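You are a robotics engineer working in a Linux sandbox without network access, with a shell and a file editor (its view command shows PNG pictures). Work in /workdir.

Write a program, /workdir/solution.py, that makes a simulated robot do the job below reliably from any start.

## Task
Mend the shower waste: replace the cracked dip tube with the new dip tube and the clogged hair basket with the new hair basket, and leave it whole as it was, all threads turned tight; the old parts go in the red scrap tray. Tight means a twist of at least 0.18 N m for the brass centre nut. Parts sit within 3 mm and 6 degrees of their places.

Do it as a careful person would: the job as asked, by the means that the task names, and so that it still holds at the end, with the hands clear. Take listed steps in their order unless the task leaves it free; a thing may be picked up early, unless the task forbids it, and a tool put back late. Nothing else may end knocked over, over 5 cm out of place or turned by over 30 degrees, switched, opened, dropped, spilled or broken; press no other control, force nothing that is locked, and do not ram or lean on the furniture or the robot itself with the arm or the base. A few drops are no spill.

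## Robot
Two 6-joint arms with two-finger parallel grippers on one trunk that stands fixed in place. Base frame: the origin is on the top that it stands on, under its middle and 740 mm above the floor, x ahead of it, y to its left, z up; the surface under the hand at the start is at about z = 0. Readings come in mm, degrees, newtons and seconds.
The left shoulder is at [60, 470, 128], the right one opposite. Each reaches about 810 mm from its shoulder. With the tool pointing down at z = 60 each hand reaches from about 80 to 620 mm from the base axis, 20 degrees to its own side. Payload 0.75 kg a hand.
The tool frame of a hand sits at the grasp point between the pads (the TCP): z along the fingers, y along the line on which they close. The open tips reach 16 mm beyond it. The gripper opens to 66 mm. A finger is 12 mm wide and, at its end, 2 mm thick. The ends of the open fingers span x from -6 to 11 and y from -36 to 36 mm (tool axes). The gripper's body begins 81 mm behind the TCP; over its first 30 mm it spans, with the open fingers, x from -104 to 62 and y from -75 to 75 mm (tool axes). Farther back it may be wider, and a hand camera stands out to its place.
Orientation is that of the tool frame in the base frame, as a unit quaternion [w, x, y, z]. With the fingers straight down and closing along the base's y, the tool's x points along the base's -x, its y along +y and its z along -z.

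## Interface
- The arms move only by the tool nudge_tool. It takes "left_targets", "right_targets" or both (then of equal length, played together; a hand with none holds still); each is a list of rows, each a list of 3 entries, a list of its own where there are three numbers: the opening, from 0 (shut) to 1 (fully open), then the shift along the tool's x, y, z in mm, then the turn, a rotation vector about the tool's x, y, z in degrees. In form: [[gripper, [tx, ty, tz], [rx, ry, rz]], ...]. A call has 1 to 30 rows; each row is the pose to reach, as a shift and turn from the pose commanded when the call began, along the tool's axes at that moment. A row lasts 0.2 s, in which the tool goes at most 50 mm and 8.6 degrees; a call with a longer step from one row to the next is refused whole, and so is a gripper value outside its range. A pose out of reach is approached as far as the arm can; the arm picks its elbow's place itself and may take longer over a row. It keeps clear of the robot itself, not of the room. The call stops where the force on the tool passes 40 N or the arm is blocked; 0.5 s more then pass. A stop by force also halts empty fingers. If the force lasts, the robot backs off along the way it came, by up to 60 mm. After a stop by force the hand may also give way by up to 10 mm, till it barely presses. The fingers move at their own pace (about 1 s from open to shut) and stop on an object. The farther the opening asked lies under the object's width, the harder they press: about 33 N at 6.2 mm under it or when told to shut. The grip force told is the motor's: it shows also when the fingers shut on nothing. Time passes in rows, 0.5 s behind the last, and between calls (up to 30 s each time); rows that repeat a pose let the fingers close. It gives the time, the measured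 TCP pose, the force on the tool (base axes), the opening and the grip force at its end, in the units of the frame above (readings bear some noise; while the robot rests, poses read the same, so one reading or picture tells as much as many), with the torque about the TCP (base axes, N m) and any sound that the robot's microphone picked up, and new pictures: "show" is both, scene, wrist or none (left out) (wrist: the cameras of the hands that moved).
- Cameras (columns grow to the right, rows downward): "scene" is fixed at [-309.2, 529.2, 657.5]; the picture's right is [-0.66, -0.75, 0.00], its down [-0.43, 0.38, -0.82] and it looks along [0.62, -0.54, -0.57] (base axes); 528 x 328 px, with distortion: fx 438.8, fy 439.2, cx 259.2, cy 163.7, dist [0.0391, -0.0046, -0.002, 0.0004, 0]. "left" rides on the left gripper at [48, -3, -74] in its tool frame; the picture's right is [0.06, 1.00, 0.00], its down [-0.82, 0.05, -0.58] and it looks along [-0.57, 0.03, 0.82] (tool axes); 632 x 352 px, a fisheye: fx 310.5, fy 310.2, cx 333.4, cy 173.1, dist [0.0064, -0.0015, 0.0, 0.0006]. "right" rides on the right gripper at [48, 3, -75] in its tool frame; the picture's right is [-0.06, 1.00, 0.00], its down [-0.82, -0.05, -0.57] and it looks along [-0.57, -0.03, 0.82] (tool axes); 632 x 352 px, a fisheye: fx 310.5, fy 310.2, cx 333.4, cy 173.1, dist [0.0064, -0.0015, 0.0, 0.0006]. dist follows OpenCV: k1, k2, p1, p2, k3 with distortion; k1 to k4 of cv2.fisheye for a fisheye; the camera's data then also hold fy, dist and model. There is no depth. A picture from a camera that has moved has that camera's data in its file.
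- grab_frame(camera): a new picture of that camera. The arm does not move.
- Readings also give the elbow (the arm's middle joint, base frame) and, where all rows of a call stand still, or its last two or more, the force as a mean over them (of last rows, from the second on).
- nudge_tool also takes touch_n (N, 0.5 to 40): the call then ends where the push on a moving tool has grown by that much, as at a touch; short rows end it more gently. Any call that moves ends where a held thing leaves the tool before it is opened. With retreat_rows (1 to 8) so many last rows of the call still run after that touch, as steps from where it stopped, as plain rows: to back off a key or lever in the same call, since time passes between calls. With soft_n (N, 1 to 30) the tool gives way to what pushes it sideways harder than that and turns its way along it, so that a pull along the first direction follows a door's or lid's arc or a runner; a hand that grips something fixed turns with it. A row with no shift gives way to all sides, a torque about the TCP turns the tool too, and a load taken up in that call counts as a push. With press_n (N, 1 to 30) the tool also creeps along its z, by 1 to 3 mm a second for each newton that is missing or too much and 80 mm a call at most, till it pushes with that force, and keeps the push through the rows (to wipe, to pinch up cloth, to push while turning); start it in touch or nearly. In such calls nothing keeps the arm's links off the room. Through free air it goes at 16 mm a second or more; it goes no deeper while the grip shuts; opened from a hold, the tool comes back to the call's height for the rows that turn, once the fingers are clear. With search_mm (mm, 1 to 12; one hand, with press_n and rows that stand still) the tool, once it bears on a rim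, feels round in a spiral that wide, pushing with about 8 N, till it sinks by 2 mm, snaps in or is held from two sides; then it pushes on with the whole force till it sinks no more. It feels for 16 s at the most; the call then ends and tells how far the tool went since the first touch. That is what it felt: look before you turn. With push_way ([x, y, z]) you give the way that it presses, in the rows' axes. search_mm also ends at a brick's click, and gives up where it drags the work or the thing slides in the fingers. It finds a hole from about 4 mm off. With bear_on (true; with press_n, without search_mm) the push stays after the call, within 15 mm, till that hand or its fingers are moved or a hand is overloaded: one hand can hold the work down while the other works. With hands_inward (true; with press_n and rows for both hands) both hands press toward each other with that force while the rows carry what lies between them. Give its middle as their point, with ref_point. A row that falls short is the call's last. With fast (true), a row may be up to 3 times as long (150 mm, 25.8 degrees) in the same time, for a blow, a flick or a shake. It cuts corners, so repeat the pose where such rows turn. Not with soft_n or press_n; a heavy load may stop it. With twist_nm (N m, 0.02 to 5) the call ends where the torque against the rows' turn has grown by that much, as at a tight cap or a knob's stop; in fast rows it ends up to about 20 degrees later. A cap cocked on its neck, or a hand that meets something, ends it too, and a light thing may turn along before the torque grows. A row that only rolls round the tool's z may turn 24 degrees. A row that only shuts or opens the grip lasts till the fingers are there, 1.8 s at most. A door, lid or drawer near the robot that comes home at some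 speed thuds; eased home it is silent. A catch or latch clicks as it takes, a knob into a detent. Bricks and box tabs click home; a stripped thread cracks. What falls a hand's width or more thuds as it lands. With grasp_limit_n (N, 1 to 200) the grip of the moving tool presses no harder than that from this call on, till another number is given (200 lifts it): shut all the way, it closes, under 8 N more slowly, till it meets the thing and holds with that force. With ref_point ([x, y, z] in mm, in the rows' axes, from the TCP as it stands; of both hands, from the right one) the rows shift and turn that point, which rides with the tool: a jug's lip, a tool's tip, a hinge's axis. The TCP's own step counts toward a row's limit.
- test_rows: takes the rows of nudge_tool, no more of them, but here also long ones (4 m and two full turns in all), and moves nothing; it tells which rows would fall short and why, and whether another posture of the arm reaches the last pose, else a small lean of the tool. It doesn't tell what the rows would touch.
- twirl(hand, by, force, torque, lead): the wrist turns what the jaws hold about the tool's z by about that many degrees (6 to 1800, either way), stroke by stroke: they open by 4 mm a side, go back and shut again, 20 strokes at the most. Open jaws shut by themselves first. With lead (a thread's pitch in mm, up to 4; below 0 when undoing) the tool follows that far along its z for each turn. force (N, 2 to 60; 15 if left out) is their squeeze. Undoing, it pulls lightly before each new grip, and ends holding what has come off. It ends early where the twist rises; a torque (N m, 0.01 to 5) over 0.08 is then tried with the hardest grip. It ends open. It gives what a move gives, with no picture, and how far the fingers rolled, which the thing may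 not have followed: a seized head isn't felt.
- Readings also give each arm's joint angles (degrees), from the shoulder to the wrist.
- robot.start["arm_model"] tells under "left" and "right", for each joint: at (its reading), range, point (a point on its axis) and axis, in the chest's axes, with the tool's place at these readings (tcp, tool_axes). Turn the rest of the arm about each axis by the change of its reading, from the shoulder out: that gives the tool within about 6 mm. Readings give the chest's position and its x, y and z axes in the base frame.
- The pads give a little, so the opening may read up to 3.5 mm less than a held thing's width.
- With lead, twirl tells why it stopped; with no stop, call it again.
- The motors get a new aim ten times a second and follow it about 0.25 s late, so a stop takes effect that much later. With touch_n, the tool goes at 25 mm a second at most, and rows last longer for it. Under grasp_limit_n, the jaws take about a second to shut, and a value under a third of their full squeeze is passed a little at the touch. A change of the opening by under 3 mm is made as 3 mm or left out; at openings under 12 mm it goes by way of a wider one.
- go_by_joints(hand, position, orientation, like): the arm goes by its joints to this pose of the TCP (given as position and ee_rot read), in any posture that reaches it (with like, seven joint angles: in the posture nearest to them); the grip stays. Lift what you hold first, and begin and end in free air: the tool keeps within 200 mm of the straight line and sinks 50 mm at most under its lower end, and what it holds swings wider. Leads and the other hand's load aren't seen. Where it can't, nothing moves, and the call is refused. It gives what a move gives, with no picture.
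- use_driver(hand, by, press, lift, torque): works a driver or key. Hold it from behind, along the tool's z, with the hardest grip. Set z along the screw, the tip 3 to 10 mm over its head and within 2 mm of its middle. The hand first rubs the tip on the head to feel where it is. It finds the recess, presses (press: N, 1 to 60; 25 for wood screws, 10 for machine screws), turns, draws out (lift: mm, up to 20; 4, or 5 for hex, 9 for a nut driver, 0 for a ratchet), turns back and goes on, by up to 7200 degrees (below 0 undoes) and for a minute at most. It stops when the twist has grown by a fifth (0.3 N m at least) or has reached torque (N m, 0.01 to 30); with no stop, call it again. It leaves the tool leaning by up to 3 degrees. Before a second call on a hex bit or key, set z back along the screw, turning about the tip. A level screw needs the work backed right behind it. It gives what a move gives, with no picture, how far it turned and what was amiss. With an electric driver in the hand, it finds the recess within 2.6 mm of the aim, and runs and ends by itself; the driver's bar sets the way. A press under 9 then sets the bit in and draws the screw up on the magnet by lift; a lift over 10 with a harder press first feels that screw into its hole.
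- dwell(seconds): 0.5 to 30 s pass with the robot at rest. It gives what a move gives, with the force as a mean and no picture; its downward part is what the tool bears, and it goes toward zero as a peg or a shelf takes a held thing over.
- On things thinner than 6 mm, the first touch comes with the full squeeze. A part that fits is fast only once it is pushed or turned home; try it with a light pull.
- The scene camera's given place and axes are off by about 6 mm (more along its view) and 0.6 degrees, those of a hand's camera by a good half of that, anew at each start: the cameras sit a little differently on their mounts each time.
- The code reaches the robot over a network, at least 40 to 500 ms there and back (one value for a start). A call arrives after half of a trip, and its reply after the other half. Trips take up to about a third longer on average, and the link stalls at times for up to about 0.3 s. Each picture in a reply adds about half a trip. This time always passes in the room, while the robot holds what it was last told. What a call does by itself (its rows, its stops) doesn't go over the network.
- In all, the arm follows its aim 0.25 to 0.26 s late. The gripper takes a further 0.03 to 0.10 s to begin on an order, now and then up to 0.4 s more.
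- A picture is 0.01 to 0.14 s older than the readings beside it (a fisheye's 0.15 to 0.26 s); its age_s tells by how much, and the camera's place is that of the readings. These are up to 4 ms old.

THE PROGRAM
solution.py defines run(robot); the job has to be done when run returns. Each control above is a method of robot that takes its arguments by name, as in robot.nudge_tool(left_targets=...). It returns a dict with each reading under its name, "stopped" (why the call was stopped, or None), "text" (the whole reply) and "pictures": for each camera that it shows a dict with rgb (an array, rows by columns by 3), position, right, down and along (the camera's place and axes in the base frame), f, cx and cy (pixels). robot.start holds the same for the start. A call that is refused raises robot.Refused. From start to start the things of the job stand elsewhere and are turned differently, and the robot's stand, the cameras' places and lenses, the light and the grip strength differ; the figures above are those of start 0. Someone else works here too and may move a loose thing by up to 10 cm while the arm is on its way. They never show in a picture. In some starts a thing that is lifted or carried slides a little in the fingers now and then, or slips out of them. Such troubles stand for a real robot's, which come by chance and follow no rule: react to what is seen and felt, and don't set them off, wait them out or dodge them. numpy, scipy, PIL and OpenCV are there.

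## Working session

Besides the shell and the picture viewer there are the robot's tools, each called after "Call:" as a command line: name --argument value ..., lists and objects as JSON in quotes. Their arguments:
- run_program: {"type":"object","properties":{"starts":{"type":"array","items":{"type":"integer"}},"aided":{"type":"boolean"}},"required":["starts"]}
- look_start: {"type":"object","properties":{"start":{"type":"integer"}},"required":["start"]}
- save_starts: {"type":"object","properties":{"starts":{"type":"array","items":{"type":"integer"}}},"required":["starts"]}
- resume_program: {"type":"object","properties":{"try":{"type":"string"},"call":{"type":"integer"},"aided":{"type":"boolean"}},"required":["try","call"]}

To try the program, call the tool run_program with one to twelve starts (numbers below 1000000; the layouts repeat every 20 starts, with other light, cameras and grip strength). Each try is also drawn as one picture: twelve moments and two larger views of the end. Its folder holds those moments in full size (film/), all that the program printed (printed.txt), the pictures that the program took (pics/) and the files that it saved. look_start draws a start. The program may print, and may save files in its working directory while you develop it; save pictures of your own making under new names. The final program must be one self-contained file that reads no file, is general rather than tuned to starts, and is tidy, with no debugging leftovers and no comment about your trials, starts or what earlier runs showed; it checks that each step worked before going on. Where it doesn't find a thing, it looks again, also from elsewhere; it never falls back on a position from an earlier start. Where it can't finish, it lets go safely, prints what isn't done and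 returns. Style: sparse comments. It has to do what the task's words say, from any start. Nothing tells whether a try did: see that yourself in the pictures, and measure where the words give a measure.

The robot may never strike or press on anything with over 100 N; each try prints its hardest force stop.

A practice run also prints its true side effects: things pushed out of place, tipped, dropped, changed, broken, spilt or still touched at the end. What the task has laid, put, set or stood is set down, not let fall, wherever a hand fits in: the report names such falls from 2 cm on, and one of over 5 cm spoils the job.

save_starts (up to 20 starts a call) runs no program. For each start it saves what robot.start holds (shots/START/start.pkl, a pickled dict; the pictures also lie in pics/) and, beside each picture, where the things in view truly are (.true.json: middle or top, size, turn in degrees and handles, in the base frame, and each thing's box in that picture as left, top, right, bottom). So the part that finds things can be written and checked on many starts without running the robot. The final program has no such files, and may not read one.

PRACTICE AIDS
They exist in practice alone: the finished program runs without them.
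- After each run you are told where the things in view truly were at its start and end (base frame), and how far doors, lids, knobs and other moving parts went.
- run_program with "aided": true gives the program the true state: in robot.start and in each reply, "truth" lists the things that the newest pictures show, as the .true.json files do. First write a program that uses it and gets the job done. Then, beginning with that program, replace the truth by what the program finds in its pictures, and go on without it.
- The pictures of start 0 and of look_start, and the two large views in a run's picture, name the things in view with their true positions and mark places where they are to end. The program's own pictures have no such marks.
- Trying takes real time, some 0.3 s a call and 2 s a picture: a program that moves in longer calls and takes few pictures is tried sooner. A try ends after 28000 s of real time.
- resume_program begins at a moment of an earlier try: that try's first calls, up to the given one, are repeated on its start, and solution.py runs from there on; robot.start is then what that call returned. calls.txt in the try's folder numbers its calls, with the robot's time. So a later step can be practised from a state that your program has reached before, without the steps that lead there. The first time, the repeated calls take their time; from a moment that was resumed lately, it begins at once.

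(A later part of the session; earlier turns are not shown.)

```bash
cd /workdir && ls . src dev runs && cat src/a_head.py src/b_vision.py
```

```text
.:
__pycache__
dev
pics
runs
shots
solution.py
src
start0

dev:
base.py
cam.py
crop.py
e1.py
e10.py
e11.py
e12.py
e2.py
e3.py
e4.py
e5.py
e6.py
e7.py
e8.py
e9.py
fing.py
geo.py
kin.py
log.py
mk.sh
mont.py
show.py
vis.py

runs:
002_start0
003_start0
004_start0
005_start0
006_start0
007_start0
008_start0
009_start0
009_start7
010_start0
011_start0
012_start0
012_start2
012_start3
012_start7
013_start0
014_start0
015_start0

src:
a_head.py
b_vision.py
c_arm.py
d_job.py
"""Mends a shower waste: takes it apart, swaps the dip tube and the hair basket, and builds it up again.

All parts are round, so they are found by fitting their circular edges to the hand cameras' pictures.
The arms first calibrate themselves on the waste. The nearer one works the cover and the nut while the other holds
the body down; the right one clears away the old parts and the left one brings the new.
"""
import cv2
import numpy as np
from scipy.optimize import least_squares
from scipy.spatial.transform import Rotation

UP = np.array([0.0, 0.0, 1.0])


def unit(v):
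    v = np.asarray(v, float)
    return v / np.linalg.norm(v)


def norm(v):
    return float(np.linalg.norm(v))


def angle(a, b):
    return float(np.degrees(np.arccos(np.clip(unit(a) @ unit(b), -1, 1))))


def turn(vector):
    return Rotation.from_rotvec(vector, degrees=True).as_matrix()


def turn_of(matrix):
    return Rotation.from_matrix(matrix).as_rotvec(degrees=True)


def swing(a, b):
    """The least rotation that takes direction a to b."""
    c = np.cross(a, b)
    return turn(unit(c) * angle(a, b)) if norm(c) > 1e-9 else np.eye(3)


def frame(z, y):
    z = unit(z)
    y = unit(y - z * (y @ z))
    return np.column_stack([np.cross(y, z), y, z])


def heading(degrees):
    return np.array([np.cos(np.radians(degrees)), np.sin(np.radians(degrees)), 0.0])


def bearing(v):
    return float(np.degrees(np.arctan2(v[1], v[0])))


def down(yaw, tilt=0.0):
    """Fingers down, the hand camera looking toward the given bearing; tilt swings the tips that way."""
    return turn(-tilt * heading(yaw + 90)) @ frame(-UP, heading(yaw + 90))


class Shape:
    """A round part: edges (radius, height, +1 if lighter inside, -1 if outside, else 0) and solids (r0, r1, z0, z1)."""

    def __init__(self, edges, solids):
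        self.edges, self.solids = edges, solids
        self.radius = max(s[1] for s in solids)
        self.height = max(s[3] for s in solids)

    def carrying(self, other, z, seen=True):
        edges = [(r, h + z, s) for r, h, s in other.edges] if seen else []
        return Shape(self.edges + edges, self.solids + [(a, b, c + z, d + z) for a, b, c, d in other.solids])


BODY = Shape([(66, 74.5, 0), (66, 68.6, 0), (54.4, 0, 0)],
             [(50.2, 66, 68.6, 74.5), (50.2, 54.4, 0, 68.6), (0, 54.4, 0, 4), (0, 4, 4, 89)])
TUBE = Shape([(49.5, 37, 1), (24, 48, 1), (20.3, 48, -1)], [(20.3, 49.5, 34, 37), (20.3, 24, 0, 48)])
BASKET = Shape([(24.5, 30, 0), (16.7, 30, -1), (8, 30, 1), (4.3, 30, -1), (18.9, 0, 0)],
               [(16.7, 24.5, 21, 30), (16.7, 18.9, 0, 21), (4.3, 8, 0, 30)])
OLD_BASKET = Shape([(24.5, 30, 0), (16.7, 30, -1), (24.5, 21, 0)], [(0, 24.5, 21, 30), (0, 18.9, 0, 21)])
NUT = Shape([(13.4, 14, 0), (13.4, 0, 0), (4.6, 14, -1)], [(0, 13.4, 0, 14)])
COVER = Shape([(58, 27.1, 0), (58, 7.7, 0), (10.8, 45.3, 0)],
              [(0, 58, 25.8, 27.1), (0, 30, 27, 30), (0, 58, 7.7, 9), (0, 48, 0, 7.7), (0, 10.8, 27, 45.3)])
SHUT = BODY.carrying(COVER, 67)


class Pose:
    """Where a round part is: the middle of its foot, its axis, and how well it was seen."""

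    def __init__(self, foot, axis=UP, score=0.0, seen=0.0):
        self.foot, self.axis, self.score, self.seen = np.array(foot, float), unit(axis), score, seen

    def at(self, height):
        return self.foot + self.axis * height

    def raised(self, height):
        return Pose(self.at(height), self.axis)

    def offset(self, point):
        """How far a point lies beside the axis, and how far along it."""
        along = float((point - self.foot) @ self.axis)
        return norm(point - self.at(along)), along


def hidden(points, eye, shape, pose, margin=-0.3):
    """Which points the shape's solids hide from the eye."""
    axes = swing(UP, pose.axis)
    p, e = (points - pose.foot) @ axes, (eye - pose.foot) @ axes
    d = e - p
    dz = np.where(abs(d[:, 2]) < 1e-6, 1e-6, d[:, 2])
    nearest = -(p[:, :2] * d[:, :2]).sum(1) / np.maximum((d[:, :2] ** 2).sum(1), 1e-9)
    out = np.zeros(len(p), bool)
    for r0, r1, z0, z1 in shape.solids:
        t = np.clip(np.sort([(z0 - margin - p[:, 2]) / dz, (z1 + margin - p[:, 2]) / dz], axis=0), 0, 1)
        r = [np.linalg.norm(p[:, :2] + d[:, :2] * k[:, None], axis=1) for k in (t[0], t[1], np.clip(nearest, *t))]
        out |= (t[1] > t[0]) & (r[2] < r1 + margin) & (np.maximum(r[0], r[1]) > r0 - margin)
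    return out


def sample(image, uv):
    flat = uv.reshape(-1, uv.shape[-2], 2).astype(np.float32)
    out = cv2.remap(image, flat[..., 0], flat[..., 1], cv2.INTER_LINEAR, borderMode=cv2.BORDER_REPLICATE)
    return out.reshape(uv.shape[:-1] + image.shape[2:])


class View:
    """A picture of a hand camera, taken from eye; the columns of axes are its right, down and forward."""

    def __init__(self, picture, eye, axes):
        self.rgb, self.eye, self.axes = picture['rgb'], eye, axes
        self.focal = np.array([picture['f'], picture['fy']])
        self.middle = np.array([picture['cx'], picture['cy']])
        self.dist = picture['dist']
        self.free = np.ones(self.rgb.shape[:2], np.uint8)
        self.free[:3] = self.free[-3:] = self.free[:, :3] = self.free[:, -3:] = 0
        lab = cv2.cvtColor(self.rgb.astype(np.float32) / 255, cv2.COLOR_RGB2Lab)
        self.lab = np.dstack([cv2.GaussianBlur(lab[..., k], (0, 0), s) for k, s in enumerate((0.7, 1.0, 1.0))])
        self.maps = {}

    def pixels(self, q):
        r = np.maximum(np.hypot(q[..., 0], q[..., 1]), 1e-9)
        t = np.minimum(np.arctan2(r, q[..., 2]), 1.5)
        k, t2 = self.dist, t * t
        bent = t * (1 + t2 * (k[0] + t2 * (k[1] + t2 * (k[2] + t2 * k[3]))))
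        return q[..., :2] * (bent / r)[..., None] * self.focal + self.middle

    def project(self, points):
        return self.pixels((points - self.eye) @ self.axes)

    def index(self, uv):
        h, w = self.free.shape
        return np.clip(uv[..., 1] + 0.5, 0, h - 1).astype(int), np.clip(uv[..., 0] + 0.5, 0, w - 1).astype(int)

    def block(self, outline):
        cv2.fillPoly(self.free, [np.round(self.project(outline)).astype(np.int32)], 0)

    def edge_maps(self, blur):
        """Edge strength for 16 directions: either way, and getting darker along the direction."""
        if blur not in self.maps:
            gx, gy = (cv2.Sobel(self.lab, cv2.CV_32F, k, 1 - k, scale=0.25) for k in (1, 0))
            total = (gx * gx + gy * gy).sum(2) + 1e-3
            disc = cv2.getStructuringElement(cv2.MORPH_ELLIPSE, (2 * blur + 1, 2 * blur + 1))
            maps = np.zeros((32,) + self.free.shape, np.float32)
            for k in range(8):
                g = gx * float(np.cos(k * np.pi / 8)) + gy * float(np.sin(k * np.pi / 8))
                power = (g * g).sum(2)
                strength = power / (power + 16) * (power / total) ** 2
                for slot, part in ((k, strength), (16 + k, strength * (g[..., 0] < 0)), (24 + k, strength * (g[..., 0] > 0))):
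                    maps[slot] = np.where(self.free, cv2.GaussianBlur(cv2.dilate(part, disc), (0, 0), 0.5 * blur), 0.25)
                maps[8 + k] = maps[k]
            self.maps[blur] = maps
        return self.maps[blur]

    def outline(self, shape, pose, others=(), pitch=3.0):
        """Unhidden points of the shape's edges in its own axes, with their normals in the picture and their signs."""
        axes, scale = swing(UP, pose.axis), self.focal[0] / norm(pose.at(shape.height / 2) - self.eye)
        points, tangents, signs = [], [], []
        for r, z, sign in shape.edges:
            a = np.linspace(0, 2 * np.pi, int(np.clip(2 * np.pi * r * scale / pitch, 10, 450 / pitch)), endpoint=False)
            points.append(np.column_stack([r * np.cos(a), r * np.sin(a), np.full(len(a), z)]))
            tangents.append(np.column_stack([-np.sin(a), np.cos(a), 0 * a]))
            signs.append(np.full(len(a), sign))
        points, tangents, signs = np.vstack(points), np.vstack(tangents), np.concatenate(signs)
        world = pose.foot + points @ axes.T
        keep = ~hidden(world, self.eye, shape, pose)
        for other, where in others:
            keep &= ~hidden(world, self.eye, other, where, 1.5)
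        t = self.project(world + 0.1 * tangents @ axes.T) - self.project(world)
        normals = np.column_stack([-t[:, 1], t[:, 0]]) / np.maximum(np.linalg.norm(t, axis=1), 1e-9)[:, None]
        return points[keep], normals[keep], signs[keep]

    def candidates(self, shape, pose, spread, depth, others=(), count=3):
        """The best matches of the outline on a grid of places round the pose."""
        points, normals, signs = self.outline(shape, pose, others, 7.0)
        if len(points) < 8:
            return []
        ray = pose.at(shape.height) - self.eye
        blur = 2 if spread * self.focal[0] / norm(ray) > 20 else 1
        step = norm(ray) / self.focal[0] * (blur + 1)
        n, m = int(np.ceil(spread / step)), int(np.ceil(depth / (step * norm(ray) / shape.radius / 1.5)))
        grid = np.mgrid[-n:n + 1, -n:n + 1, -m:m + 1].reshape(3, -1).T * [step, step, depth / max(m, 1)]
        shifts = grid * [1, 1, 0] + grid[:, 2:] * ray / max(abs(ray[2]), 0.5 * norm(ray))
        sector = np.round(np.arctan2(normals[:, 1], normals[:, 0]) / (np.pi / 8)).astype(int)
        slot = np.where(signs == 0, sector % 16, 16 + (sector + 8 * (signs < 0)) % 16)
        q = ((pose.foot + points @ swing(UP, pose.axis).T - self.eye) @ self.axes).astype(np.float32)
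        rows, cols = self.index(self.pixels(q + (shifts @ self.axes).astype(np.float32)[:, None]))
        scores = self.edge_maps(blur)[slot, rows, cols].mean(1)
        found = []
        for _ in range(count):
            k = scores.argmax()
            found.append(Pose(pose.foot + shifts[k], pose.axis, float(scores[k])))
            scores[(abs(grid - grid[k]) <= [1.5 * step, 1.5 * step, 1.01 * depth / max(m, 1)]).all(1)] = 0
        return found

    def snap(self, uv, normals, signs, span):
        """How far along its normal the likeliest edge lies from each point, and its strength from 0 to 1."""
        s = np.arange(-span - 1.5, span + 1.6, 0.5)
        lab = sample(self.lab, uv[:, None] + normals[:, None] * s[:, None])
        g, s = lab[:, 4:] - lab[:, :-4], s[2:-2]
        size = np.linalg.norm(g, axis=2) * (g[..., 0] * signs[:, None] <= 0)
        left, mid, right = size[:, :-2], size[:, 1:-1], size[:, 2:]
        worth = mid / (mid + 8) * (mid >= left) * (mid >= right) * np.exp(-0.5 * (s[1:-1] / span) ** 2)
        i, k = np.arange(len(uv)), worth.argmax(1)
        a, b, c = left[i, k], mid[i, k], right[i, k]
        fine = 0.25 * (c - a) / np.maximum(2 * b - a - c, 1e-3)
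        return s[1:-1][k] + np.clip(fine, -0.25, 0.25), b * b / (b * b + 9) * (worth[i, k] > 0)

    def refine(self, shape, pose, prior, lean, depth, others=(), spans=(5, 4, 3, 2.5, 2, 1.5, 1.5)):
        """Draws the outline onto the picture's edges; lean and depth tell how far the prior may be off."""
        foot, axis, half = pose.foot, pose.axis, shape.height
        for span in spans:
            points, normals, signs = self.outline(shape, Pose(foot, axis), others)
            total, axes = len(points), swing(UP, axis)
            arms = (points - UP * half) @ axes.T
            world = foot + axis * half + arms
            keep = self.free[self.index(self.project(world))] > 0
            if keep.sum() < 15:
                return Pose(foot, axis)
            arms, world, normals, signs = arms[keep], world[keep], normals[keep], signs[keep]
            uv = self.project(world)
            gap, strength = self.snap(uv, normals, signs, span)
            pull = np.column_stack([((self.project(world + 0.1 * e) - uv) * normals).sum(1) * 10 for e in np.eye(3)])
            jacobian = np.column_stack([pull, np.cross(arms, pull) @ axes[:, :2] * np.pi / 180])
            stiff = np.array([1e-3, 1e-3, 4 / depth ** 2, 4 / lean ** 2, 4 / lean ** 2])
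            back = np.r_[prior.at(half) - foot - axis * half, turn_of(swing(axis, prior.axis)) @ axes[:, :2]]
            x = np.zeros(5)
            for width in (span, span / 2, span / 3, span / 3):
                w = strength / (1 + ((gap - jacobian @ x) / width) ** 2) ** 2
                x = np.linalg.solve(jacobian.T @ (jacobian * w[:, None]) + np.diag(stiff), jacobian.T @ (w * gap) + stiff * back)
            top = foot + axis * half + x[:3]
            axis = turn(axes[:, :2] @ x[3:]) @ axis
            foot = top - axis * half
        hits = strength * np.exp(-0.5 * ((gap - jacobian @ x) / 0.7) ** 2)
        return Pose(foot, axis, float(hits.sum() / (len(hits) + 8)), len(hits) / total)

    def fit(self, shape, prior, spread=12.0, depth=8.0, lean=3.0, others=(), tries=4):
        """The best pose of the shape within about spread of the prior; a wide area is searched tile by tile."""
        n = max(0, int(np.ceil((spread - 30) / 50)))
        found = []
        for tile in np.mgrid[-n:n + 1, -n:n + 1, 0:1].reshape(3, -1).T * 50.0:
            if norm(tile) < spread + 30:
                found += self.candidates(shape, Pose(prior.foot + tile, prior.axis), 26 if n else spread, depth, others)
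        found = sorted(found, key=lambda p: -p.score)[:tries + n] + [prior]
        fits = [self.refine(shape, p, prior, lean, depth, others) for p in found]
        return max(fits, key=lambda p: p.score * min(1, p.seen / 0.4))

    def colour(self, pose, radius, height):
        """The median Lab colour on a circle of the part."""
        a = np.linspace(0, 2 * np.pi, 60)
        ring = np.column_stack([radius * np.cos(a), radius * np.sin(a), np.full(60, height)])
        at = self.index(self.project(pose.foot + ring @ swing(UP, pose.axis).T))
        free = self.free[at] > 0
        return np.median(self.lab[at][free], axis=0) if free.sum() > 5 else np.zeros(3)


FINGER = np.array([[-8.74, 0, -25], [-1.86, 0, 16.6], [8.63, 0, 16.6], [16.0, 6.6, -12]])
FINGER_SHADOW = np.array([[-19, -1, -75], [-10, -1, -25], [-2.8, -1, 17.6], [9.6, -1, 17.6], [17, 6, -10], [23, 12, -30],
                          [27, 30, -38], [27, 70, -40], [-5, 70, -75]])


def finger_points(outline, width, side, steps):
    points = np.vstack([a + (b - a) * t[:, None] for a, b, t in zip(outline, outline[1:], steps)])
    return (points + [0, width / 2, 0]) * [1, side, 1]


def camera_mount(picture, position, axes, width):
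    """The camera's place and axes in the tool frame, from the outline of the open fingers, and the share that matched."""
    given = Rotation.from_matrix(np.column_stack([picture[k] for k in ('right', 'down', 'along')])).as_matrix()
    view = View(picture, (picture['position'] - position) @ axes, axes.T @ given)
    steps = [np.linspace(0, 0.95, 16), np.linspace(0.2, 0.8, 8), np.linspace(0.1, 1, 16)]
    ends = [np.vstack([finger_points(FINGER, width, s, [t + d for t in steps]) for s in (1, -1)]) for d in (0, 0.01)]
    q, ahead = ((p - view.eye) @ view.axes for p in ends)

    def seen(x, points=q):
        return view.pixels((points - x[:3]) @ turn(x[3:]))

    t = seen(np.zeros(6), ahead) - seen(np.zeros(6))
    normals = np.column_stack([t[:, 1], -t[:, 0]]) / np.linalg.norm(t, axis=1)[:, None] * np.repeat([1, -1], 40)[:, None]
    light = np.log(cv2.GaussianBlur(view.rgb.max(2).astype(np.float32), (0, 0), 0.7) + 10)
    grid = np.mgrid[-7:7.1:0.7, -7:7.1:0.7, -21:21.1:1.5].reshape(3, -1).T
    uv = view.pixels(q - grid[:, None])
    contrast = np.clip(sample(light, uv + 2.5 * normals) - sample(light, uv - 2.5 * normals), -0.6, 0.6)
    x = np.r_[grid[contrast.mean(1).argmax()], 0, 0, 0]
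    stiff = np.array([0.01, 0.01, 0.01, 3, 3, 3])
    for span in (5, 3, 2, 1.5, 1.5):
        uv = seen(x)
        gap, strength = view.snap(uv, normals, np.full(len(uv), -1), span)
        jacobian = np.column_stack([((seen(x + 0.01 * e) - uv) * normals).sum(1) * 100 for e in np.eye(6)])
        w = strength / (1 + (2 * gap / span) ** 2)
        x += np.linalg.solve(jacobian.T @ (jacobian * w[:, None]) + np.diag(stiff), jacobian.T @ (w * gap) - stiff * x)
    return view.eye + view.axes @ x[:3], view.axes @ turn(x[3:]), float(np.mean((abs(gap) < 0.8) & (strength > 0.3)))


def mask_fingers(view, position, axes, width):
    steps = [np.linspace(0, 1, 6)] * len(FINGER_SHADOW)
    for side in (1, -1):
        view.block(position + finger_points(FINGER_SHADOW, width, side, steps) @ axes.T)
```

```bash
cd /workdir && cat src/c_arm.py src/d_job.py dev/log.py dev/e11.py dev/e12.py dev/mk.sh dev/show.py dev/vis.py
```

```text
JOINTS = [0, 1, 3, 4, 5, 6]
STIFFNESS = np.array([0.75, 4.6, 4.0, 0.17, 0.65, 0.18])  # N m per degree
SAG = np.array([0.0, -1.1, -0.38, 0.0, -0.05, 0.0])
REACH, HAND = 580.0, 200.0  # shoulder to wrist with the elbow still bent; wrist to TCP


class Trouble(Exception):
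    pass


class Arm:
    """One arm, in calibrated poses. Its joints stick, so their aims lead them by the play that friction leaves."""

    def __init__(self, robot, name):
        self.robot, self.name = robot, name
        model, chest = robot.start['arm_model'][name], np.array(robot.start['chest position'])
        self.zero = np.array(model['at'])[JOINTS]
        self.pivots = np.array(model['point'])[JOINTS] + chest
        self.spindles = np.array([unit(model['axis'][j]) for j in JOINTS])
        self.tool = chest + model['tcp'], Rotation.from_matrix(np.array(model['tool_axes']).T).as_matrix()
        self.shoulder = self.pivots[1]
        self.side = np.sign(self.shoulder[1])
        self.offsets, self.lead, self.grip = np.zeros(6), np.zeros(6), 1.0
        self.read(robot.start)
        self.eye, self.gaze, _ = camera_mount(robot.start['pictures'][name], self.position, self.axes, self.width)

    def read(self, reply):
        w, x, y, z = reply[self.name + '_ee_rot']
        self.joints = self.offsets + self.solve(np.array(reply[self.name + '_position']), Rotation.from_quat([x, y, z, w]).as_matrix(),
                                                np.array(reply[self.name + '_joint angles'])[JOINTS])
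        self.position, self.axes, _ = self.kinematics(self.joints)
        self.width, self.reply = reply[self.name + '_width'], reply
        return reply

    def kinematics(self, joints):
        """The TCP's position and axes, and their change per degree of each joint."""
        steps = turn(self.spindles * (joints - self.zero)[:, None])
        rotation, shift, spindles, pivots = np.eye(3), np.zeros(3), [], []
        for step, spindle, pivot in zip(steps, self.spindles, self.pivots):
            spindles.append(rotation @ spindle)
            pivots.append(rotation @ pivot + shift)
            rotation = rotation @ step
            shift = pivots[-1] - rotation @ pivot
        position = rotation @ self.tool[0] + shift
        jacobian = np.hstack([np.radians(np.cross(spindles, position - np.array(pivots))), spindles]).T
        return position, rotation @ self.tool[1], jacobian

    def solve(self, position, axes, joints):
        for _ in range(12):
            p, a, jacobian = self.kinematics(joints)
            error = np.r_[position - p, turn_of(axes @ a.T)]
            step = np.linalg.solve(jacobian.T @ jacobian + 0.01 * np.eye(6), jacobian.T @ error)
            joints = joints + step / max(1, abs(step).max() / 25)
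            if abs(jacobian @ step).max() < 0.05:
                break
        return joints

    def toward(self, point):
        return bearing(point - self.shoulder)

    def reaches(self, position, axes):
        return norm(position - HAND * axes[:, 2] - self.shoulder) < REACH

    def slant(self, position):
        """The least tilt of the fingers away from the shoulder with which the arm reaches this far."""
        return next((t for t in range(0, 40, 2) if self.reaches(position, down(self.toward(position), t))), 40)

    def move(self, position=None, axes=None, grip=None, force=None, pace=22.0, **options):
        """Goes straight to a pose. With force, it expects to meet something there and bears on it with that many N."""
        position = self.position if position is None else np.array(position, float)
        axes = self.axes if axes is None else axes
        self.grip = self.grip if grip is None else grip
        shift, twist = position - self.position, turn_of(axes @ self.axes.T)
        count = int(np.ceil(max(norm(shift) / pace, norm(twist) / 4.5))) + 2
        joints, lead, bias = self.joints, self.lead, SAG - self.offsets
        aims = [self.kinematics(joints + bias + lead)[:2]]
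        for k in range(1, count + 1):
            share = np.sin(k / count * np.pi / 2)
            place = self.position + share * shift
            before, joints = joints, self.solve(place, turn(share * twist) @ self.axes, joints)
            play = np.array([0.15, 0.0016 * norm((place - self.shoulder)[:2]), 0.37, 0.1, 0.15, 0.15])
            if force is None:
                lead = np.clip(np.clip(lead, -play, play) + 15 * play * (joints - before), -play, play)
            else:
                strain = np.degrees(self.kinematics(joints)[2][:3].T @ force) / 1000 / STIFFNESS
                goal = strain + play * np.clip(5 * (joints - self.joints + strain), -1, 1)
                lead = self.lead + share * (goal - self.lead)
            aims.append(self.kinematics(joints + bias + lead)[:2])
        reply = self.send(aims, **options)
        self.lead = joints + lead - self.joints
        if reply['stopped']:
            self.lead = np.zeros(6)
        elif force is None:
            self.lead = np.clip(self.lead, -play, play)
        return reply

    def send(self, aims, **options):
        path = aims[:1]
        for position, axes in aims[1:]:
            p, a = path[-1]
            twist = turn_of(axes @ a.T)
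            count = int(max(norm(position - p) / 45, norm(twist) / 8)) + 1
            path += [(p + (position - p) * k / count, turn(twist * k / count) @ a) for k in range(1, count + 1)]
        for first in range(0, len(path) - 1, 30):
            p, a = path[first]
            rows = [[self.grip, ((q - p) @ a).tolist(), turn_of(a.T @ b).tolist()] for q, b in path[first + 1:first + 31]]
            if self.read(self.robot.nudge_tool(**{self.name + '_targets': rows}, **options))['stopped']:
                break
        return self.reply

    def rest(self, grip=None, **options):
        """Keeps the aims as they are; the fingers may move."""
        self.grip = self.grip if grip is None else grip
        aim = self.joints + self.lead
        self.read(self.robot.nudge_tool(**{self.name + '_targets': [[self.grip, [0, 0, 0], [0, 0, 0]]]}, **options))
        self.lead = aim - self.joints
        return self.reply

    def roll(self, degrees, step=15.0, **options):
        """Turns the wrist alone; clockwise from above is positive."""
        count, aim = int(np.ceil(abs(degrees) / step)), self.joints + self.lead
        rows = [[self.grip, [0, 0, 0], [0, 0, degrees * k / count]] for k in range(1, count + 1)]
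        self.read(self.robot.nudge_tool(**{self.name + '_targets': rows}, **options))
        self.lead = np.r_[(aim - self.joints)[:5], 0]
        return self.reply

    def settle(self, position, axes, within=1.0, height=1.5, tries=6):
        """Moves and corrects until the TCP is that near, sideways and in height."""
        for _ in range(tries):
            self.move(position, axes)
            miss = self.position - position
            if norm(miss[:2]) < within and abs(miss[2]) < height and norm(turn_of(axes @ self.axes.T)) < 1.2:
                return True
        return False

    def look(self):
        picture = self.rest(show='wrist')['pictures'][self.name]
        view = View(picture, self.position + self.axes @ self.eye, self.axes @ self.gaze)
        mask_fingers(view, self.position, self.axes, self.width)
        return view


def calibrate(arms, sightings):
    """Finds the joints' offsets from sightings (arm, joints, middle and axis in the tool frame) of the shut waste."""

    def misfit(x):
        rows = [x[:18] / np.tile([1, 1, 1, 2, 2, 2, 0.5, 0.5, 0.5], 2) * 0.6]
        for arm, joints, middle, axis in sightings:
            own = x[9 * arms.index(arm):][:9]
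            position, axes, _ = arm.kinematics(joints + own[:6])
            axes = axes @ turn(own[6:])
            rows.append(np.r_[position + axes @ middle - np.r_[x[18:], 90], np.degrees(axes @ axis)[:2] * 1.5]
                        * 130 / norm(middle - arm.eye))
        return np.concatenate(rows)

    guess = np.median([arm.kinematics(q)[0] + arm.kinematics(q)[1] @ middle for arm, q, middle, _ in sightings], axis=0)
    x = least_squares(misfit, np.r_[np.zeros(18), guess[:2]], loss='soft_l1', f_scale=3).x
    x = least_squares(misfit, x, loss='cauchy', f_scale=1.5).x
    for arm, own in zip(arms, (x[:9], x[9:18])):
        arm.offsets = arm.offsets + own[:6]
        arm.eye, arm.gaze = turn(own[6:]) @ arm.eye, turn(own[6:]) @ arm.gaze
        arm.read(arm.reply)
    return Pose(np.r_[x[18:], 0])


SURVEY = [(250, 110, 0), (140, 130, 0), (170, 280, 0), (70, 290, -85)]
PAD = np.array([2.5, 0.0, 11.0])
TIP = np.array([3.4, 0.0, 16.6])


class Job:
    def __init__(self, robot):
        self.robot = robot
        self.arms = self.left, self.right = Arm(robot, 'left'), Arm(robot, 'right')

    def withdraw(self, arm):
        arm.move([arm.position[0], arm.position[1], max(arm.position[2], 170)], grip=1.0)
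        arm.move([130, 310 * arm.side, 220], down(-60 * arm.side))

    def survey(self):
        shots = []
        for arm in self.arms:
            for x, y, yaw in SURVEY:
                arm.move([x, y * arm.side, 250], down(yaw * arm.side))
                shots.append((arm, arm.look(), arm.joints))
        fits = [view.fit(SHUT, Pose([260, -20, 0]), 170, 15, 4) for _, view, _ in shots[0:2] + shots[4:6]]
        waste = max(fits, key=lambda p: p.score * min(1, p.seen / 0.7))
        for arm in self.arms:
            way = arm.toward(waste.foot)
            for swivel, least in ((0, 0), (-0.8 * way, 0), (0, 25)):
                tilt = max(least, arm.slant(waste.at(165) - 50 * heading(way)))
                axes = down(way, tilt) @ turn([0, 0, -swivel])
                arm.move(waste.at(100) + axes @ [35, 0, -75], axes)
                shots.append((arm, arm.look(), arm.joints))
            self.withdraw(arm)
        sightings = []
        for arm, view, joints in shots:
            pose, (position, axes, _) = view.fit(SHUT, waste, 28, 15, 4), arm.kinematics(joints)
            if pose.score > 0.4 and pose.seen > 0.55:
                sightings.append((arm, joints, (pose.at(90) - position) @ axes, pose.axis @ axes))
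        self.waste = calibrate(self.arms, sightings)
        for arm, view, joints in shots:
            position, axes, _ = arm.kinematics(joints + arm.offsets)
            view.eye, view.axes = position + axes @ arm.eye, axes @ arm.gaze
        self.views = [view for _, view, _ in shots]
        print('sightings', len(sightings), self.waste.foot, self.left.offsets, self.right.offsets)

    def hold(self, arm, shape, force):
        """Presses the flange down with the shut fingers, which come in low from the arm's own side."""
        for _ in range(3):
            way = arm.toward(self.waste.foot)
            axes = down(way, 55) @ turn([0, 0, -90 * arm.side])
            spot = self.waste.at(76) - 61.5 * heading(way)
            if angle(arm.axes[:, 2], -UP) < 40:
                arm.move(spot - 130 * heading(way) + 130 * UP, down(way + 90 * arm.side), grip=1.0)
            arm.move(spot + 25 * UP - 50 * axes[:, 2], axes, grip=1.0)
            pose = arm.look().fit(shape, self.waste, 12, 6, 1.5)
            print('hold fit', pose.foot, pose.score, pose.seen)
            self.waste = Pose(pose.foot)
            spot = pose.at(76) - 61.5 * heading(way) - axes @ TIP
            arm.rest(0.0)
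            arm.settle(spot + 6 * UP, axes, height=2.5)
            for share in (0.3, 0.7, 1.0):
                arm.move(spot, axes, force=-share * force * UP)
                print('  press', arm.position - spot, arm.reply[arm.name + '_force'])
            if arm.position[2] > spot[2] - 4:
                return
        raise Trouble('the waste could not be held down')


import pickle as _pk, time as _tm
np.set_printoptions(precision=1, suppress=True, linewidth=200)
_LOG = []
_look = Arm.look
def _logged(self):
    v = _look(self)
    d = self.reply
    _LOG.append(dict(t=d['time_s'], hand=self.name, picture=d['pictures'][self.name], eye=v.eye, axes=v.axes, free=np.packbits(v.free), position=self.position, tool=self.axes, width=self.width, truth=d.get('truth'), fits=[]))
    v.entry = _LOG[-1]
    return v
Arm.look = _logged
_fit = View.fit
def _fitted(self, shape, prior, *a, **k):
    p = _fit(self, shape, prior, *a, **k)
    if hasattr(self, 'entry'): self.entry['fits'].append((shape.edges, shape.solids, p.foot, p.axis, p.score, p.seen, prior.foot, self.eye, self.axes))
    return p
View.fit = _fitted
def dump():
    _pk.dump(_LOG, open('log.pkl', 'wb'))
def tr(arm, *names):
    for t in arm.reply.get('truth', []):
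        if 'centre' in t and any(n in t['name'] for n in names): print('     T', t['name'], t['centre'], 'yaw', t['yaw'], 'tilt', t['tilt'], t['foot_top_z'])
def say(arm, tag=''):
    d = arm.reply
    x = [l for l in d['text'].split('\n') if not l.startswith(('time_s', 'left_', 'right_', 'chest', 'left joints', 'right joints', 'truth'))]
    print(f"{d['time_s']:.0f} {arm.name[0]} {tag}", arm.position, 'F', d[arm.name + '_force'], 'Tz', d[arm.name + '_wrist_torque'][2], 'w', arm.width, d['stopped'] or '', *x)
def save(job, name):
    st = {k: (('P', v.foot, v.axis) if isinstance(v, Pose) else v) for k, v in vars(job).items() if isinstance(v, (Pose, np.ndarray, float))}
    _pk.dump((st, [dict(offsets=a.offsets, eye=a.eye, gaze=a.gaze, lead=a.lead, grip=a.grip) for a in job.arms]), open(name, 'wb'))
    print('saved', name, 'at', max(a.reply['time_s'] for a in job.arms))
def load(robot, path):
    st, arms = _pk.load(open(path, 'rb'))
    global camera_mount
    camera_mount = lambda *a: (None, None, 1)
    robot.start.setdefault('pictures', {}).update(left=None, right=None)
    robot.start.setdefault('arm_model', _pk.load(open('/workdir/shots/%s/start.pkl' % (int(path.split('start')[1].split('/')[0]) % 20), 'rb'))['arm_model'])
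    job = Job(robot)
    for a, d in zip(job.arms, arms): vars(a).update(d); a.read(robot.start)
    for k, v in st.items(): setattr(job, k, Pose(*v[1:]) if isinstance(v, tuple) else v)
    return job


def run(robot):
    job = Job(robot)
    try:
        job.survey()
        for e, v in zip(_LOG, job.views): e['eye'], e['axes'] = v.eye, v.axes
        L, R = job.arms
        job.hold(L, SHUT, 10)
        axes = down(0)
        R.move(job.waste.at(165), axes)
        p = R.look().fit(SHUT, job.waste, 10, 6, 1.5); print(p.foot, p.axis * 57, p.score)
        spot = p.at(67 + 39.5) - axes @ PAD
        R.settle(spot + 20 * UP, axes); R.settle(spot, axes); say(R, 'at knob'); R.rest(0.0); say(R, 'shut')
        spot = R.position
        for f in range(4, 34, 4):
            R.move(spot, axes, force=f * UP); say(R, 'pull %d' % f); L.read(R.reply); say(L)
            if R.position[2] > spot[2] + 7: break
        R.move(spot + 40 * UP, axes); say(R); R.look(); tr(R, 'body', 'cover')
        R.move([40, -190, 155], axes); R.move([40, -190, 60], axes)
        for z in (55, 51, 48):
            R.move([40, -190, z], axes); say(R, z)
        R.rest(1.0); R.move([40, -190, 110], axes); R.look(); tr(R, 'cover')
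        R.move([60, -190, 160], axes)
        R.move(job.waste.at(140), axes)
        R.look(); tr(R, 'body', 'nut')
        save(job, 's1.pkl')
    finally:
        dump()


def run(robot):
    job = load(robot, '/workdir/runs/013_start0/s1.pkl')
    try:
        L, R = job.arms
        FULL = BODY.carrying(TUBE, 18, False).carrying(OLD_BASKET, 45).carrying(NUT, 76)
        axes = down(0)
        R.move(job.waste.at(135) + [-15, 0, 0], axes)
        p = R.look().fit(FULL, job.waste, 10, 6, 1.5); print(p.foot, p.axis * 57, p.score)
        spot = p.at(76 + 18.5); axes = down(-120)
        R.settle(spot + 20 * UP, axes); R.move(spot, axes, grip=.55); R.settle(spot, axes, .7, 1); say(R, 'at nut'); R.look()
        R.rest(0.0); say(R, 'shut')
        for k in range(8):
            R.roll(-3); say(R, 'yaw %.1f' % bearing(-R.axes[:, 0]))
        R.look(); tr(R, 'body', 'nut'); L.read(R.reply); say(L)
        R.roll(-96); say(R); L.read(R.reply); say(L)
        for k in range(14):
            R.rest(.55); R.roll(120, 22); R.look(); tr(R, 'body', 'nut')
            R.rest(0.0); R.roll(-120); say(R)
            if k % 3 == 2:
                R.rest(.55); R.settle(spot + UP * (k + 2) * 0.4, R.axes, 1, 1)
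        L.read(R.reply); say(L)
    finally:
        dump()
#!/bin/bash
# usage: dev/mk.sh file...  -> solution.py from src parts a..c plus the given files
cd /workdir; cat src/a_head.py src/b_vision.py src/c_arm.py "$@" > solution.py; python3 -m py_compile solution.py
# usage: show.py rundir cols scale [indices|a:b] [-c]
exec(open('/workdir/dev/vis.py').read())
def entries(run): return pickle.load(open(run+'/log.pkl','rb'))
def view_of(e):
    v=View(e['picture'],e['eye'],e['axes']); v.free=np.unpackbits(e['free'])[:v.free.size].reshape(v.free.shape); return v
def drawn(e,sc=1,crop=False,fits=True):
    v=view_of(e); items=[]
    for f in e['fits'][-4:] if fits else []:
        v.eye,v.axes=f[7:9]; items.append((Shape(f[0],f[1]),Pose(f[2],f[3])))
    return overlay(v,items,sc=sc,crop=crop,mask=False)
if __name__=='__main__':
    L=entries(sys.argv[1]); a=[x for x in sys.argv[4:] if x[0]!='-' or x[1].isdigit()]; idx=[]
    for x in a: idx+= list(range(len(L)))[slice(*[int(y) if y else None for y in x.split(':')])] if ':' in x else [int(x)%len(L)]
    idx=idx or range(len(L))
    mont([drawn(L[i],float(sys.argv[3]),'-c' in sys.argv,'-n' not in sys.argv) for i in idx],int(sys.argv[2]),'/tmp/m.png',1,['%d %s t%.0f %s'%(i,L[i]['hand'][0],L[i]['t'],' '.join('%.2f/%.1f'%(f[4],f[5]) for f in L[i]['fits'][-4:])) for i in idx])
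import sys,pickle,time,json,glob; sys.path.insert(0,'/workdir/dev')
exec(open('/workdir/src/a_head.py').read()+open('/workdir/src/b_vision.py').read()+open('/workdir/src/c_arm.py').read())
from mont import mont
from cam import draw
np.set_printoptions(precision=2,suppress=True,linewidth=170)
def tool(d,h):
    q=d[h+'_ee_rot']; return np.array(d[h+'_position']),Rotation.from_quat([q[1],q[2],q[3],q[0]]).as_matrix()
def overlay(v,items,sc=2,g=.8,crop=True,mask=True,pad=15):
    im=(255*(v.rgb/255.)**g).astype(np.uint8)
    if mask: im[v.free==0]=im[v.free==0]*.7+np.array([0,0,60])
    im=cv2.resize(im,None,fx=sc,fy=sc,interpolation=cv2.INTER_CUBIC); U=[]
    for (sh,p),col in zip(items,[(255,0,255),(255,255,0),(0,255,255),(255,0,0)]):
        pts,_,_=v.outline(sh,p,pitch=6); uv=v.project(p.foot+pts@swing(UP,p.axis).T); draw(im,uv,col,sc,True); U.append(uv)
    if crop and U:
        U=np.vstack(U); lo=(np.clip(U.min(0)-pad,0,[600,320])*sc).astype(int); hi=(np.maximum(U.max(0)+pad,30)*sc).astype(int); im=im[lo[1]:hi[1],lo[0]:hi[0]]
    return im[::-1,::-1]
def start_truth(st):
    out={}
    for f in glob.glob(f'/workdir/shots/{st%20}/pics/*.true.json'):
        for t in json.load(open(f))['things']:
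            if 'centre' in t: out[t['name']]=t
    return out
```

View /workdir/start0/pics/000_scene.png

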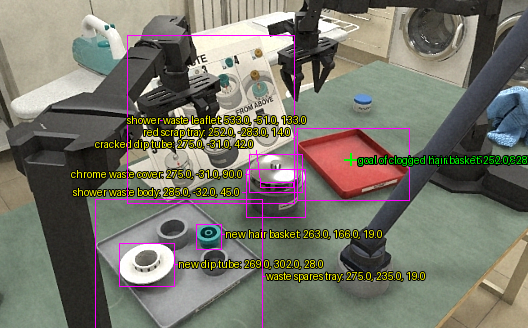

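```bash
cd /workdir && ls runs/015_start0 runs/015_start0/film; cat runs/015_start0/printed.txt | cut -c1-220; cat shots/0/pics/000_scene.true.json 2>/dev/null | head -c 3000; ls shots/0/pics
```

```text
runs/015_start0:
calls.txt
film
film.png
log.pkl
pics
printed.txt
solution.py

runs/015_start0/film:
00_148s.png
01_158s.png
02_176s.png
03_187s.png
04_198s.png
05_222s.png
06_235s.png
07_262s.png
08_277s.png
09_293s.png
10_326s.png
11_331s.png
[282.3 -32.9  -0.5] [ 0.2  0.  57. ] 0.7211013527094609
171 r at nut [291.7 -39.2 105.8] F [-0.2, 0.4, 8.9] Tz 0.02 w 36.1  right hand out of reach, approached as far as the arm can: row 1 (row 1: joint 6 at its end (1 is at the shoulder); short by 6.0 mm and 2.0 degrees)
173 r shut [293.7 -39.9 106.4] F [-0.4, -1.4, 6.6] Tz -0.01 w 0.0 
174 r yaw -112.6 [293.8 -39.9 106.4] F [0.2, -0.2, 8.5] Tz -0.03 w 0.0 
176 r yaw -109.5 [293.8 -39.8 106.4] F [-0.2, -0.1, 8.4] Tz -0.04 w 0.0 
176 r yaw -106.8 [293.8 -39.8 106.4] F [-1.5, -1.8, 7.7] Tz -0.03 w 0.0 
178 r yaw -103.3 [293.8 -39.8 106.4] F [-0.6, -0.6, 8.3] Tz 0.0 w 0.0 
179 r yaw -100.6 [293.8 -39.8 106.4] F [-1.4, -1.7, 7.1] Tz -0.08 w 0.0 
180 r yaw -97.5 [293.7 -39.7 106.4] F [-0.8, -2.1, 7.0] Tz -0.06 w 0.0 
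181 r yaw -94.3 [293.7 -39.7 106.4] F [0.0, -0.2, 6.4] Tz -0.06 w 0.0 
182 r yaw -91.5 [293.7 -39.6 106.4] F [-2.9, -5.2, 4.8] Tz -0.05 w 0.0 
     T shower waste body [285.0, -33.0, 45.0] yaw -96.0 tilt 0 [0.0, 89.0]
     T brass centre nut [275.0, -32.0, 83.0] yaw -96.0 tilt 0 [76.0, 90.0]
183 l  [251.6  36.6  85.1] F [0.2, 0.4, 18.4] Tz -0.02 w 0.0 
185 r  [292.7 -38.5 106.5] F [0.7, 1.3, 8.2] Tz -0.05 w 0.0 
185 l  [251.6  36.6  85.1] F [-0.1, 0.3, 17.4] Tz 0.0 w 0.0 
     T shower waste body [286.0, -32.0, 45.0] yaw -95.0 tilt 0 [0.0, 89.0]
     T brass centre nut [275.0, -31.0, 83.0] yaw -95.0 tilt 0 [76.0, 90.0]
194 r  [286.7 -33.1 101.2] F [-0.5, 5.7, -0.2] Tz -0.03 w 25.2 
     T shower waste body [286.0, -33.0, 45.0] yaw -95.0 tilt 0 [0.0, 89.0]
     T brass centre nut [275.0, -32.0, 83.0] yaw -37.0 tilt 0 [76.0, 90.0]
202 r  [286.  -34.6 100.8] F [-2.4, 1.7, 0.0] Tz -0.08 w 25.2 
     T shower waste body [286.0, -34.0, 45.0] yaw -96.0 tilt 0 [0.0, 89.0]
     T brass centre nut [275.0, -33.0, 83.0] yaw 23.0 tilt 0 [76.0, 90.0]
210 r  [284.2 -34.7 100.2] F [-1.3, 3.7, 0.9] Tz -0.04 w 25.2 
     T shower waste body [286.0, -34.0, 45.0] yaw -96.0 tilt 0 [0.0, 89.0]
     T brass centre nut [275.0, -33.0, 84.0] yaw 140.0 tilt 0 [77.0, 91.0]
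227 r  [283.2 -34.6  95. ] F [-2.2, -2.8, 0.9] Tz -0.04 w 25.2 
     T shower waste body [286.0, -34.0, 45.0] yaw -96.0 tilt 0 [0.0, 89.0]
     T brass centre nut [276.0, -33.0, 84.0] yaw -101.0 tilt 0 [77.0, 91.0]
235 r  [284.  -34.4  94.4] F [1.6, 3.7, 3.2] Tz -0.05 w 25.2 
     T shower waste body [286.0, -34.0, 45.0] yaw -96.0 tilt 0 [0.0, 89.0]
     T brass centre nut [275.0, -33.0, 85.0] yaw 20.0 tilt 0 [78.0, 92.0]
243 r  [283.8 -34.5  94.3] F [0.8, 1.4, -0.5] Tz -0.04 w 25.2 
     T shower waste body [286.0, -34.0, 45.0] yaw -96.0 tilt 0 [0.0, 89.0]
     T brass centre nut [275.0, -33.0, 85.0] yaw 140.0 tilt 0 [78.0, 92.0]
259 r  [282.7 -34.5  95.9] F [0.2, 1.6, 2.4] Tz -0.02 w 25.2 
     T shower waste body [286.0, -34.0, 45.0] yaw -96.0 tilt 0 [0.0, 89.0]
     T brass centre nut [275.0, -33.0, 86.0] yaw -101.0 tilt 0 [79.0, 93.0]
267 r  [283.8 -34.6  95.8] F [3.2, 6.1, 1.3] Tz -0.02 w 25.2 
     T shower waste body [286.0, -34.0, 45.0] yaw -96.0 tilt 0 [0.0, 89.0]
     T brass centre nut [275.0, -33.0, 86.0] yaw 19.0 tilt 0 [79.0, 93.0]
275 r  [284.  -34.6  96.2] F [1.8, 3.8, -0.4] Tz 0.0 w 25.2 
     T shower waste body [286.0, -34.0, 45.0] yaw -96.0 tilt 0 [0.0, 89.0]
     T brass centre nut [275.0, -33.0, 86.0] yaw 139.0 tilt 0 [79.0, 93.0]
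293 r  [282.6 -34.8  99.2] F [1.2, 1.3, 0.2] Tz -0.09 w 25.2 
     T shower waste body [286.0, -34.0, 45.0] yaw -96.0 tilt 0 [0.0, 89.0]
     T brass centre nut [275.0, -33.0, 87.0] yaw -102.0 tilt 0 [80.0, 94.0]
301 r  [282.4 -34.7 100. ] F [-1.3, -0.2, 1.2] Tz -0.08 w 25.2 
     T shower waste body [286.0, -34.0, 45.0] yaw -96.0 tilt 0 [0.0, 89.0]
     T brass centre nut [275.0, -33.0, 87.0] yaw 17.0 tilt 0 [80.0, 94.0]
309 r  [282.7 -34.8 101. ] F [1.7, 2.6, 2.6] Tz -0.07 w 25.2 
     T shower waste body [286.0, -34.0, 45.0] yaw -96.0 tilt 0 [0.0, 89.0]
     T brass centre nut [275.0, -33.0, 88.0] yaw 137.0 tilt 0 [81.0, 95.0]
323 r  [282.  -33.9 101. ] F [-1.2, -3.3, -1.4] Tz -0.05 w 25.2 
     T shower waste body [286.0, -34.0, 45.0] yaw -96.0 tilt 0 [0.0, 89.0]
     T brass centre nut [276.0, -33.0, 88.0] yaw -103.0 tilt 0 [81.0, 95.0]
331 r  [282.8 -33.7 101.9] F [0.9, -0.1, 3.3] Tz -0.08 w 25.2 
331 l  [246.4  48.2  57.7] F [0.8, 0.3, 0.0] Tz 0.01 w 0.0 
{"time_s": 0.0, "things": [{"name": "shower waste body", "centre": [285.0, -32.0, 45.0], "size": [132.0, 153.0, 89.0], "yaw": -95.0, "tilt": 0, "foot_top_z": [0.0, 89.0], "box": [246, 169, 305, 217]}, {"name": "new dip tube", "centre": [269.0, 302.0, 28.0], "size": [99.0, 99.0, 48.0], "yaw": -171.0, "tilt": 0, "foot_top_z": [4.0, 52.0], "box": [119, 243, 174, 286]}, {"name": "new hair basket", "centre": [263.0, 166.0, 19.0], "size": [49.0, 49.0, 30.0], "yaw": -88.0, "tilt": 0, "foot_top_z": [4.0, 34.0], "box": [196, 224, 221, 249]}, {"name": "chrome waste cover", "centre": [275.0, -31.0, 90.0], "size": [116.0, 116.0, 45.0], "yaw": -95.0, "tilt": 0, "foot_top_z": [67.0, 112.0], "box": [249, 154, 302, 192]}, {"name": "cracked dip tube", "centre": [275.0, -31.0, 42.0], "size": [99.0, 99.0, 48.0], "yaw": -95.0, "tilt":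 0, "foot_top_z": [18.0, 66.0], "box": [260, 182, 293, 187]}, {"name": "red scrap tray", "top": [252.0, -283.0, 4.0], "size": [188.0, 228.0], "yaw": -108.0}, {"name": "waste spares tray", "centre": [275.0, 235.0, 19.0], "size": [228.0, 268.0, 38.0], "yaw": -90.0, "tilt": 0, "foot_top_z": [0.0, 38.0], "box": [95, 199, 262, 331]}, {"name": "red scrap tray", "centre": [252.0, -283.0, 14.0], "size": [200.0, 240.0, 28.0], "yaw": -108.0, "tilt": 0, "foot_top_z": [0.0, 28.0], "box": [297, 128, 409, 200]}, {"name": "shower waste leaflet", "centre": [533.0, -51.0, 133.0], "size": [420.0, 193.0, 265.0], "yaw": -90.0, "tilt": 0, "foot_top_z": [0.0, 265.0], "box": [127, 35, 294, 203]}]}000_left.json
000_left.png
000_left.true.json
000_right.json
000_right.png
000_right.true.json
000_scene.json
000_scene.png
000_scene.true.json
```

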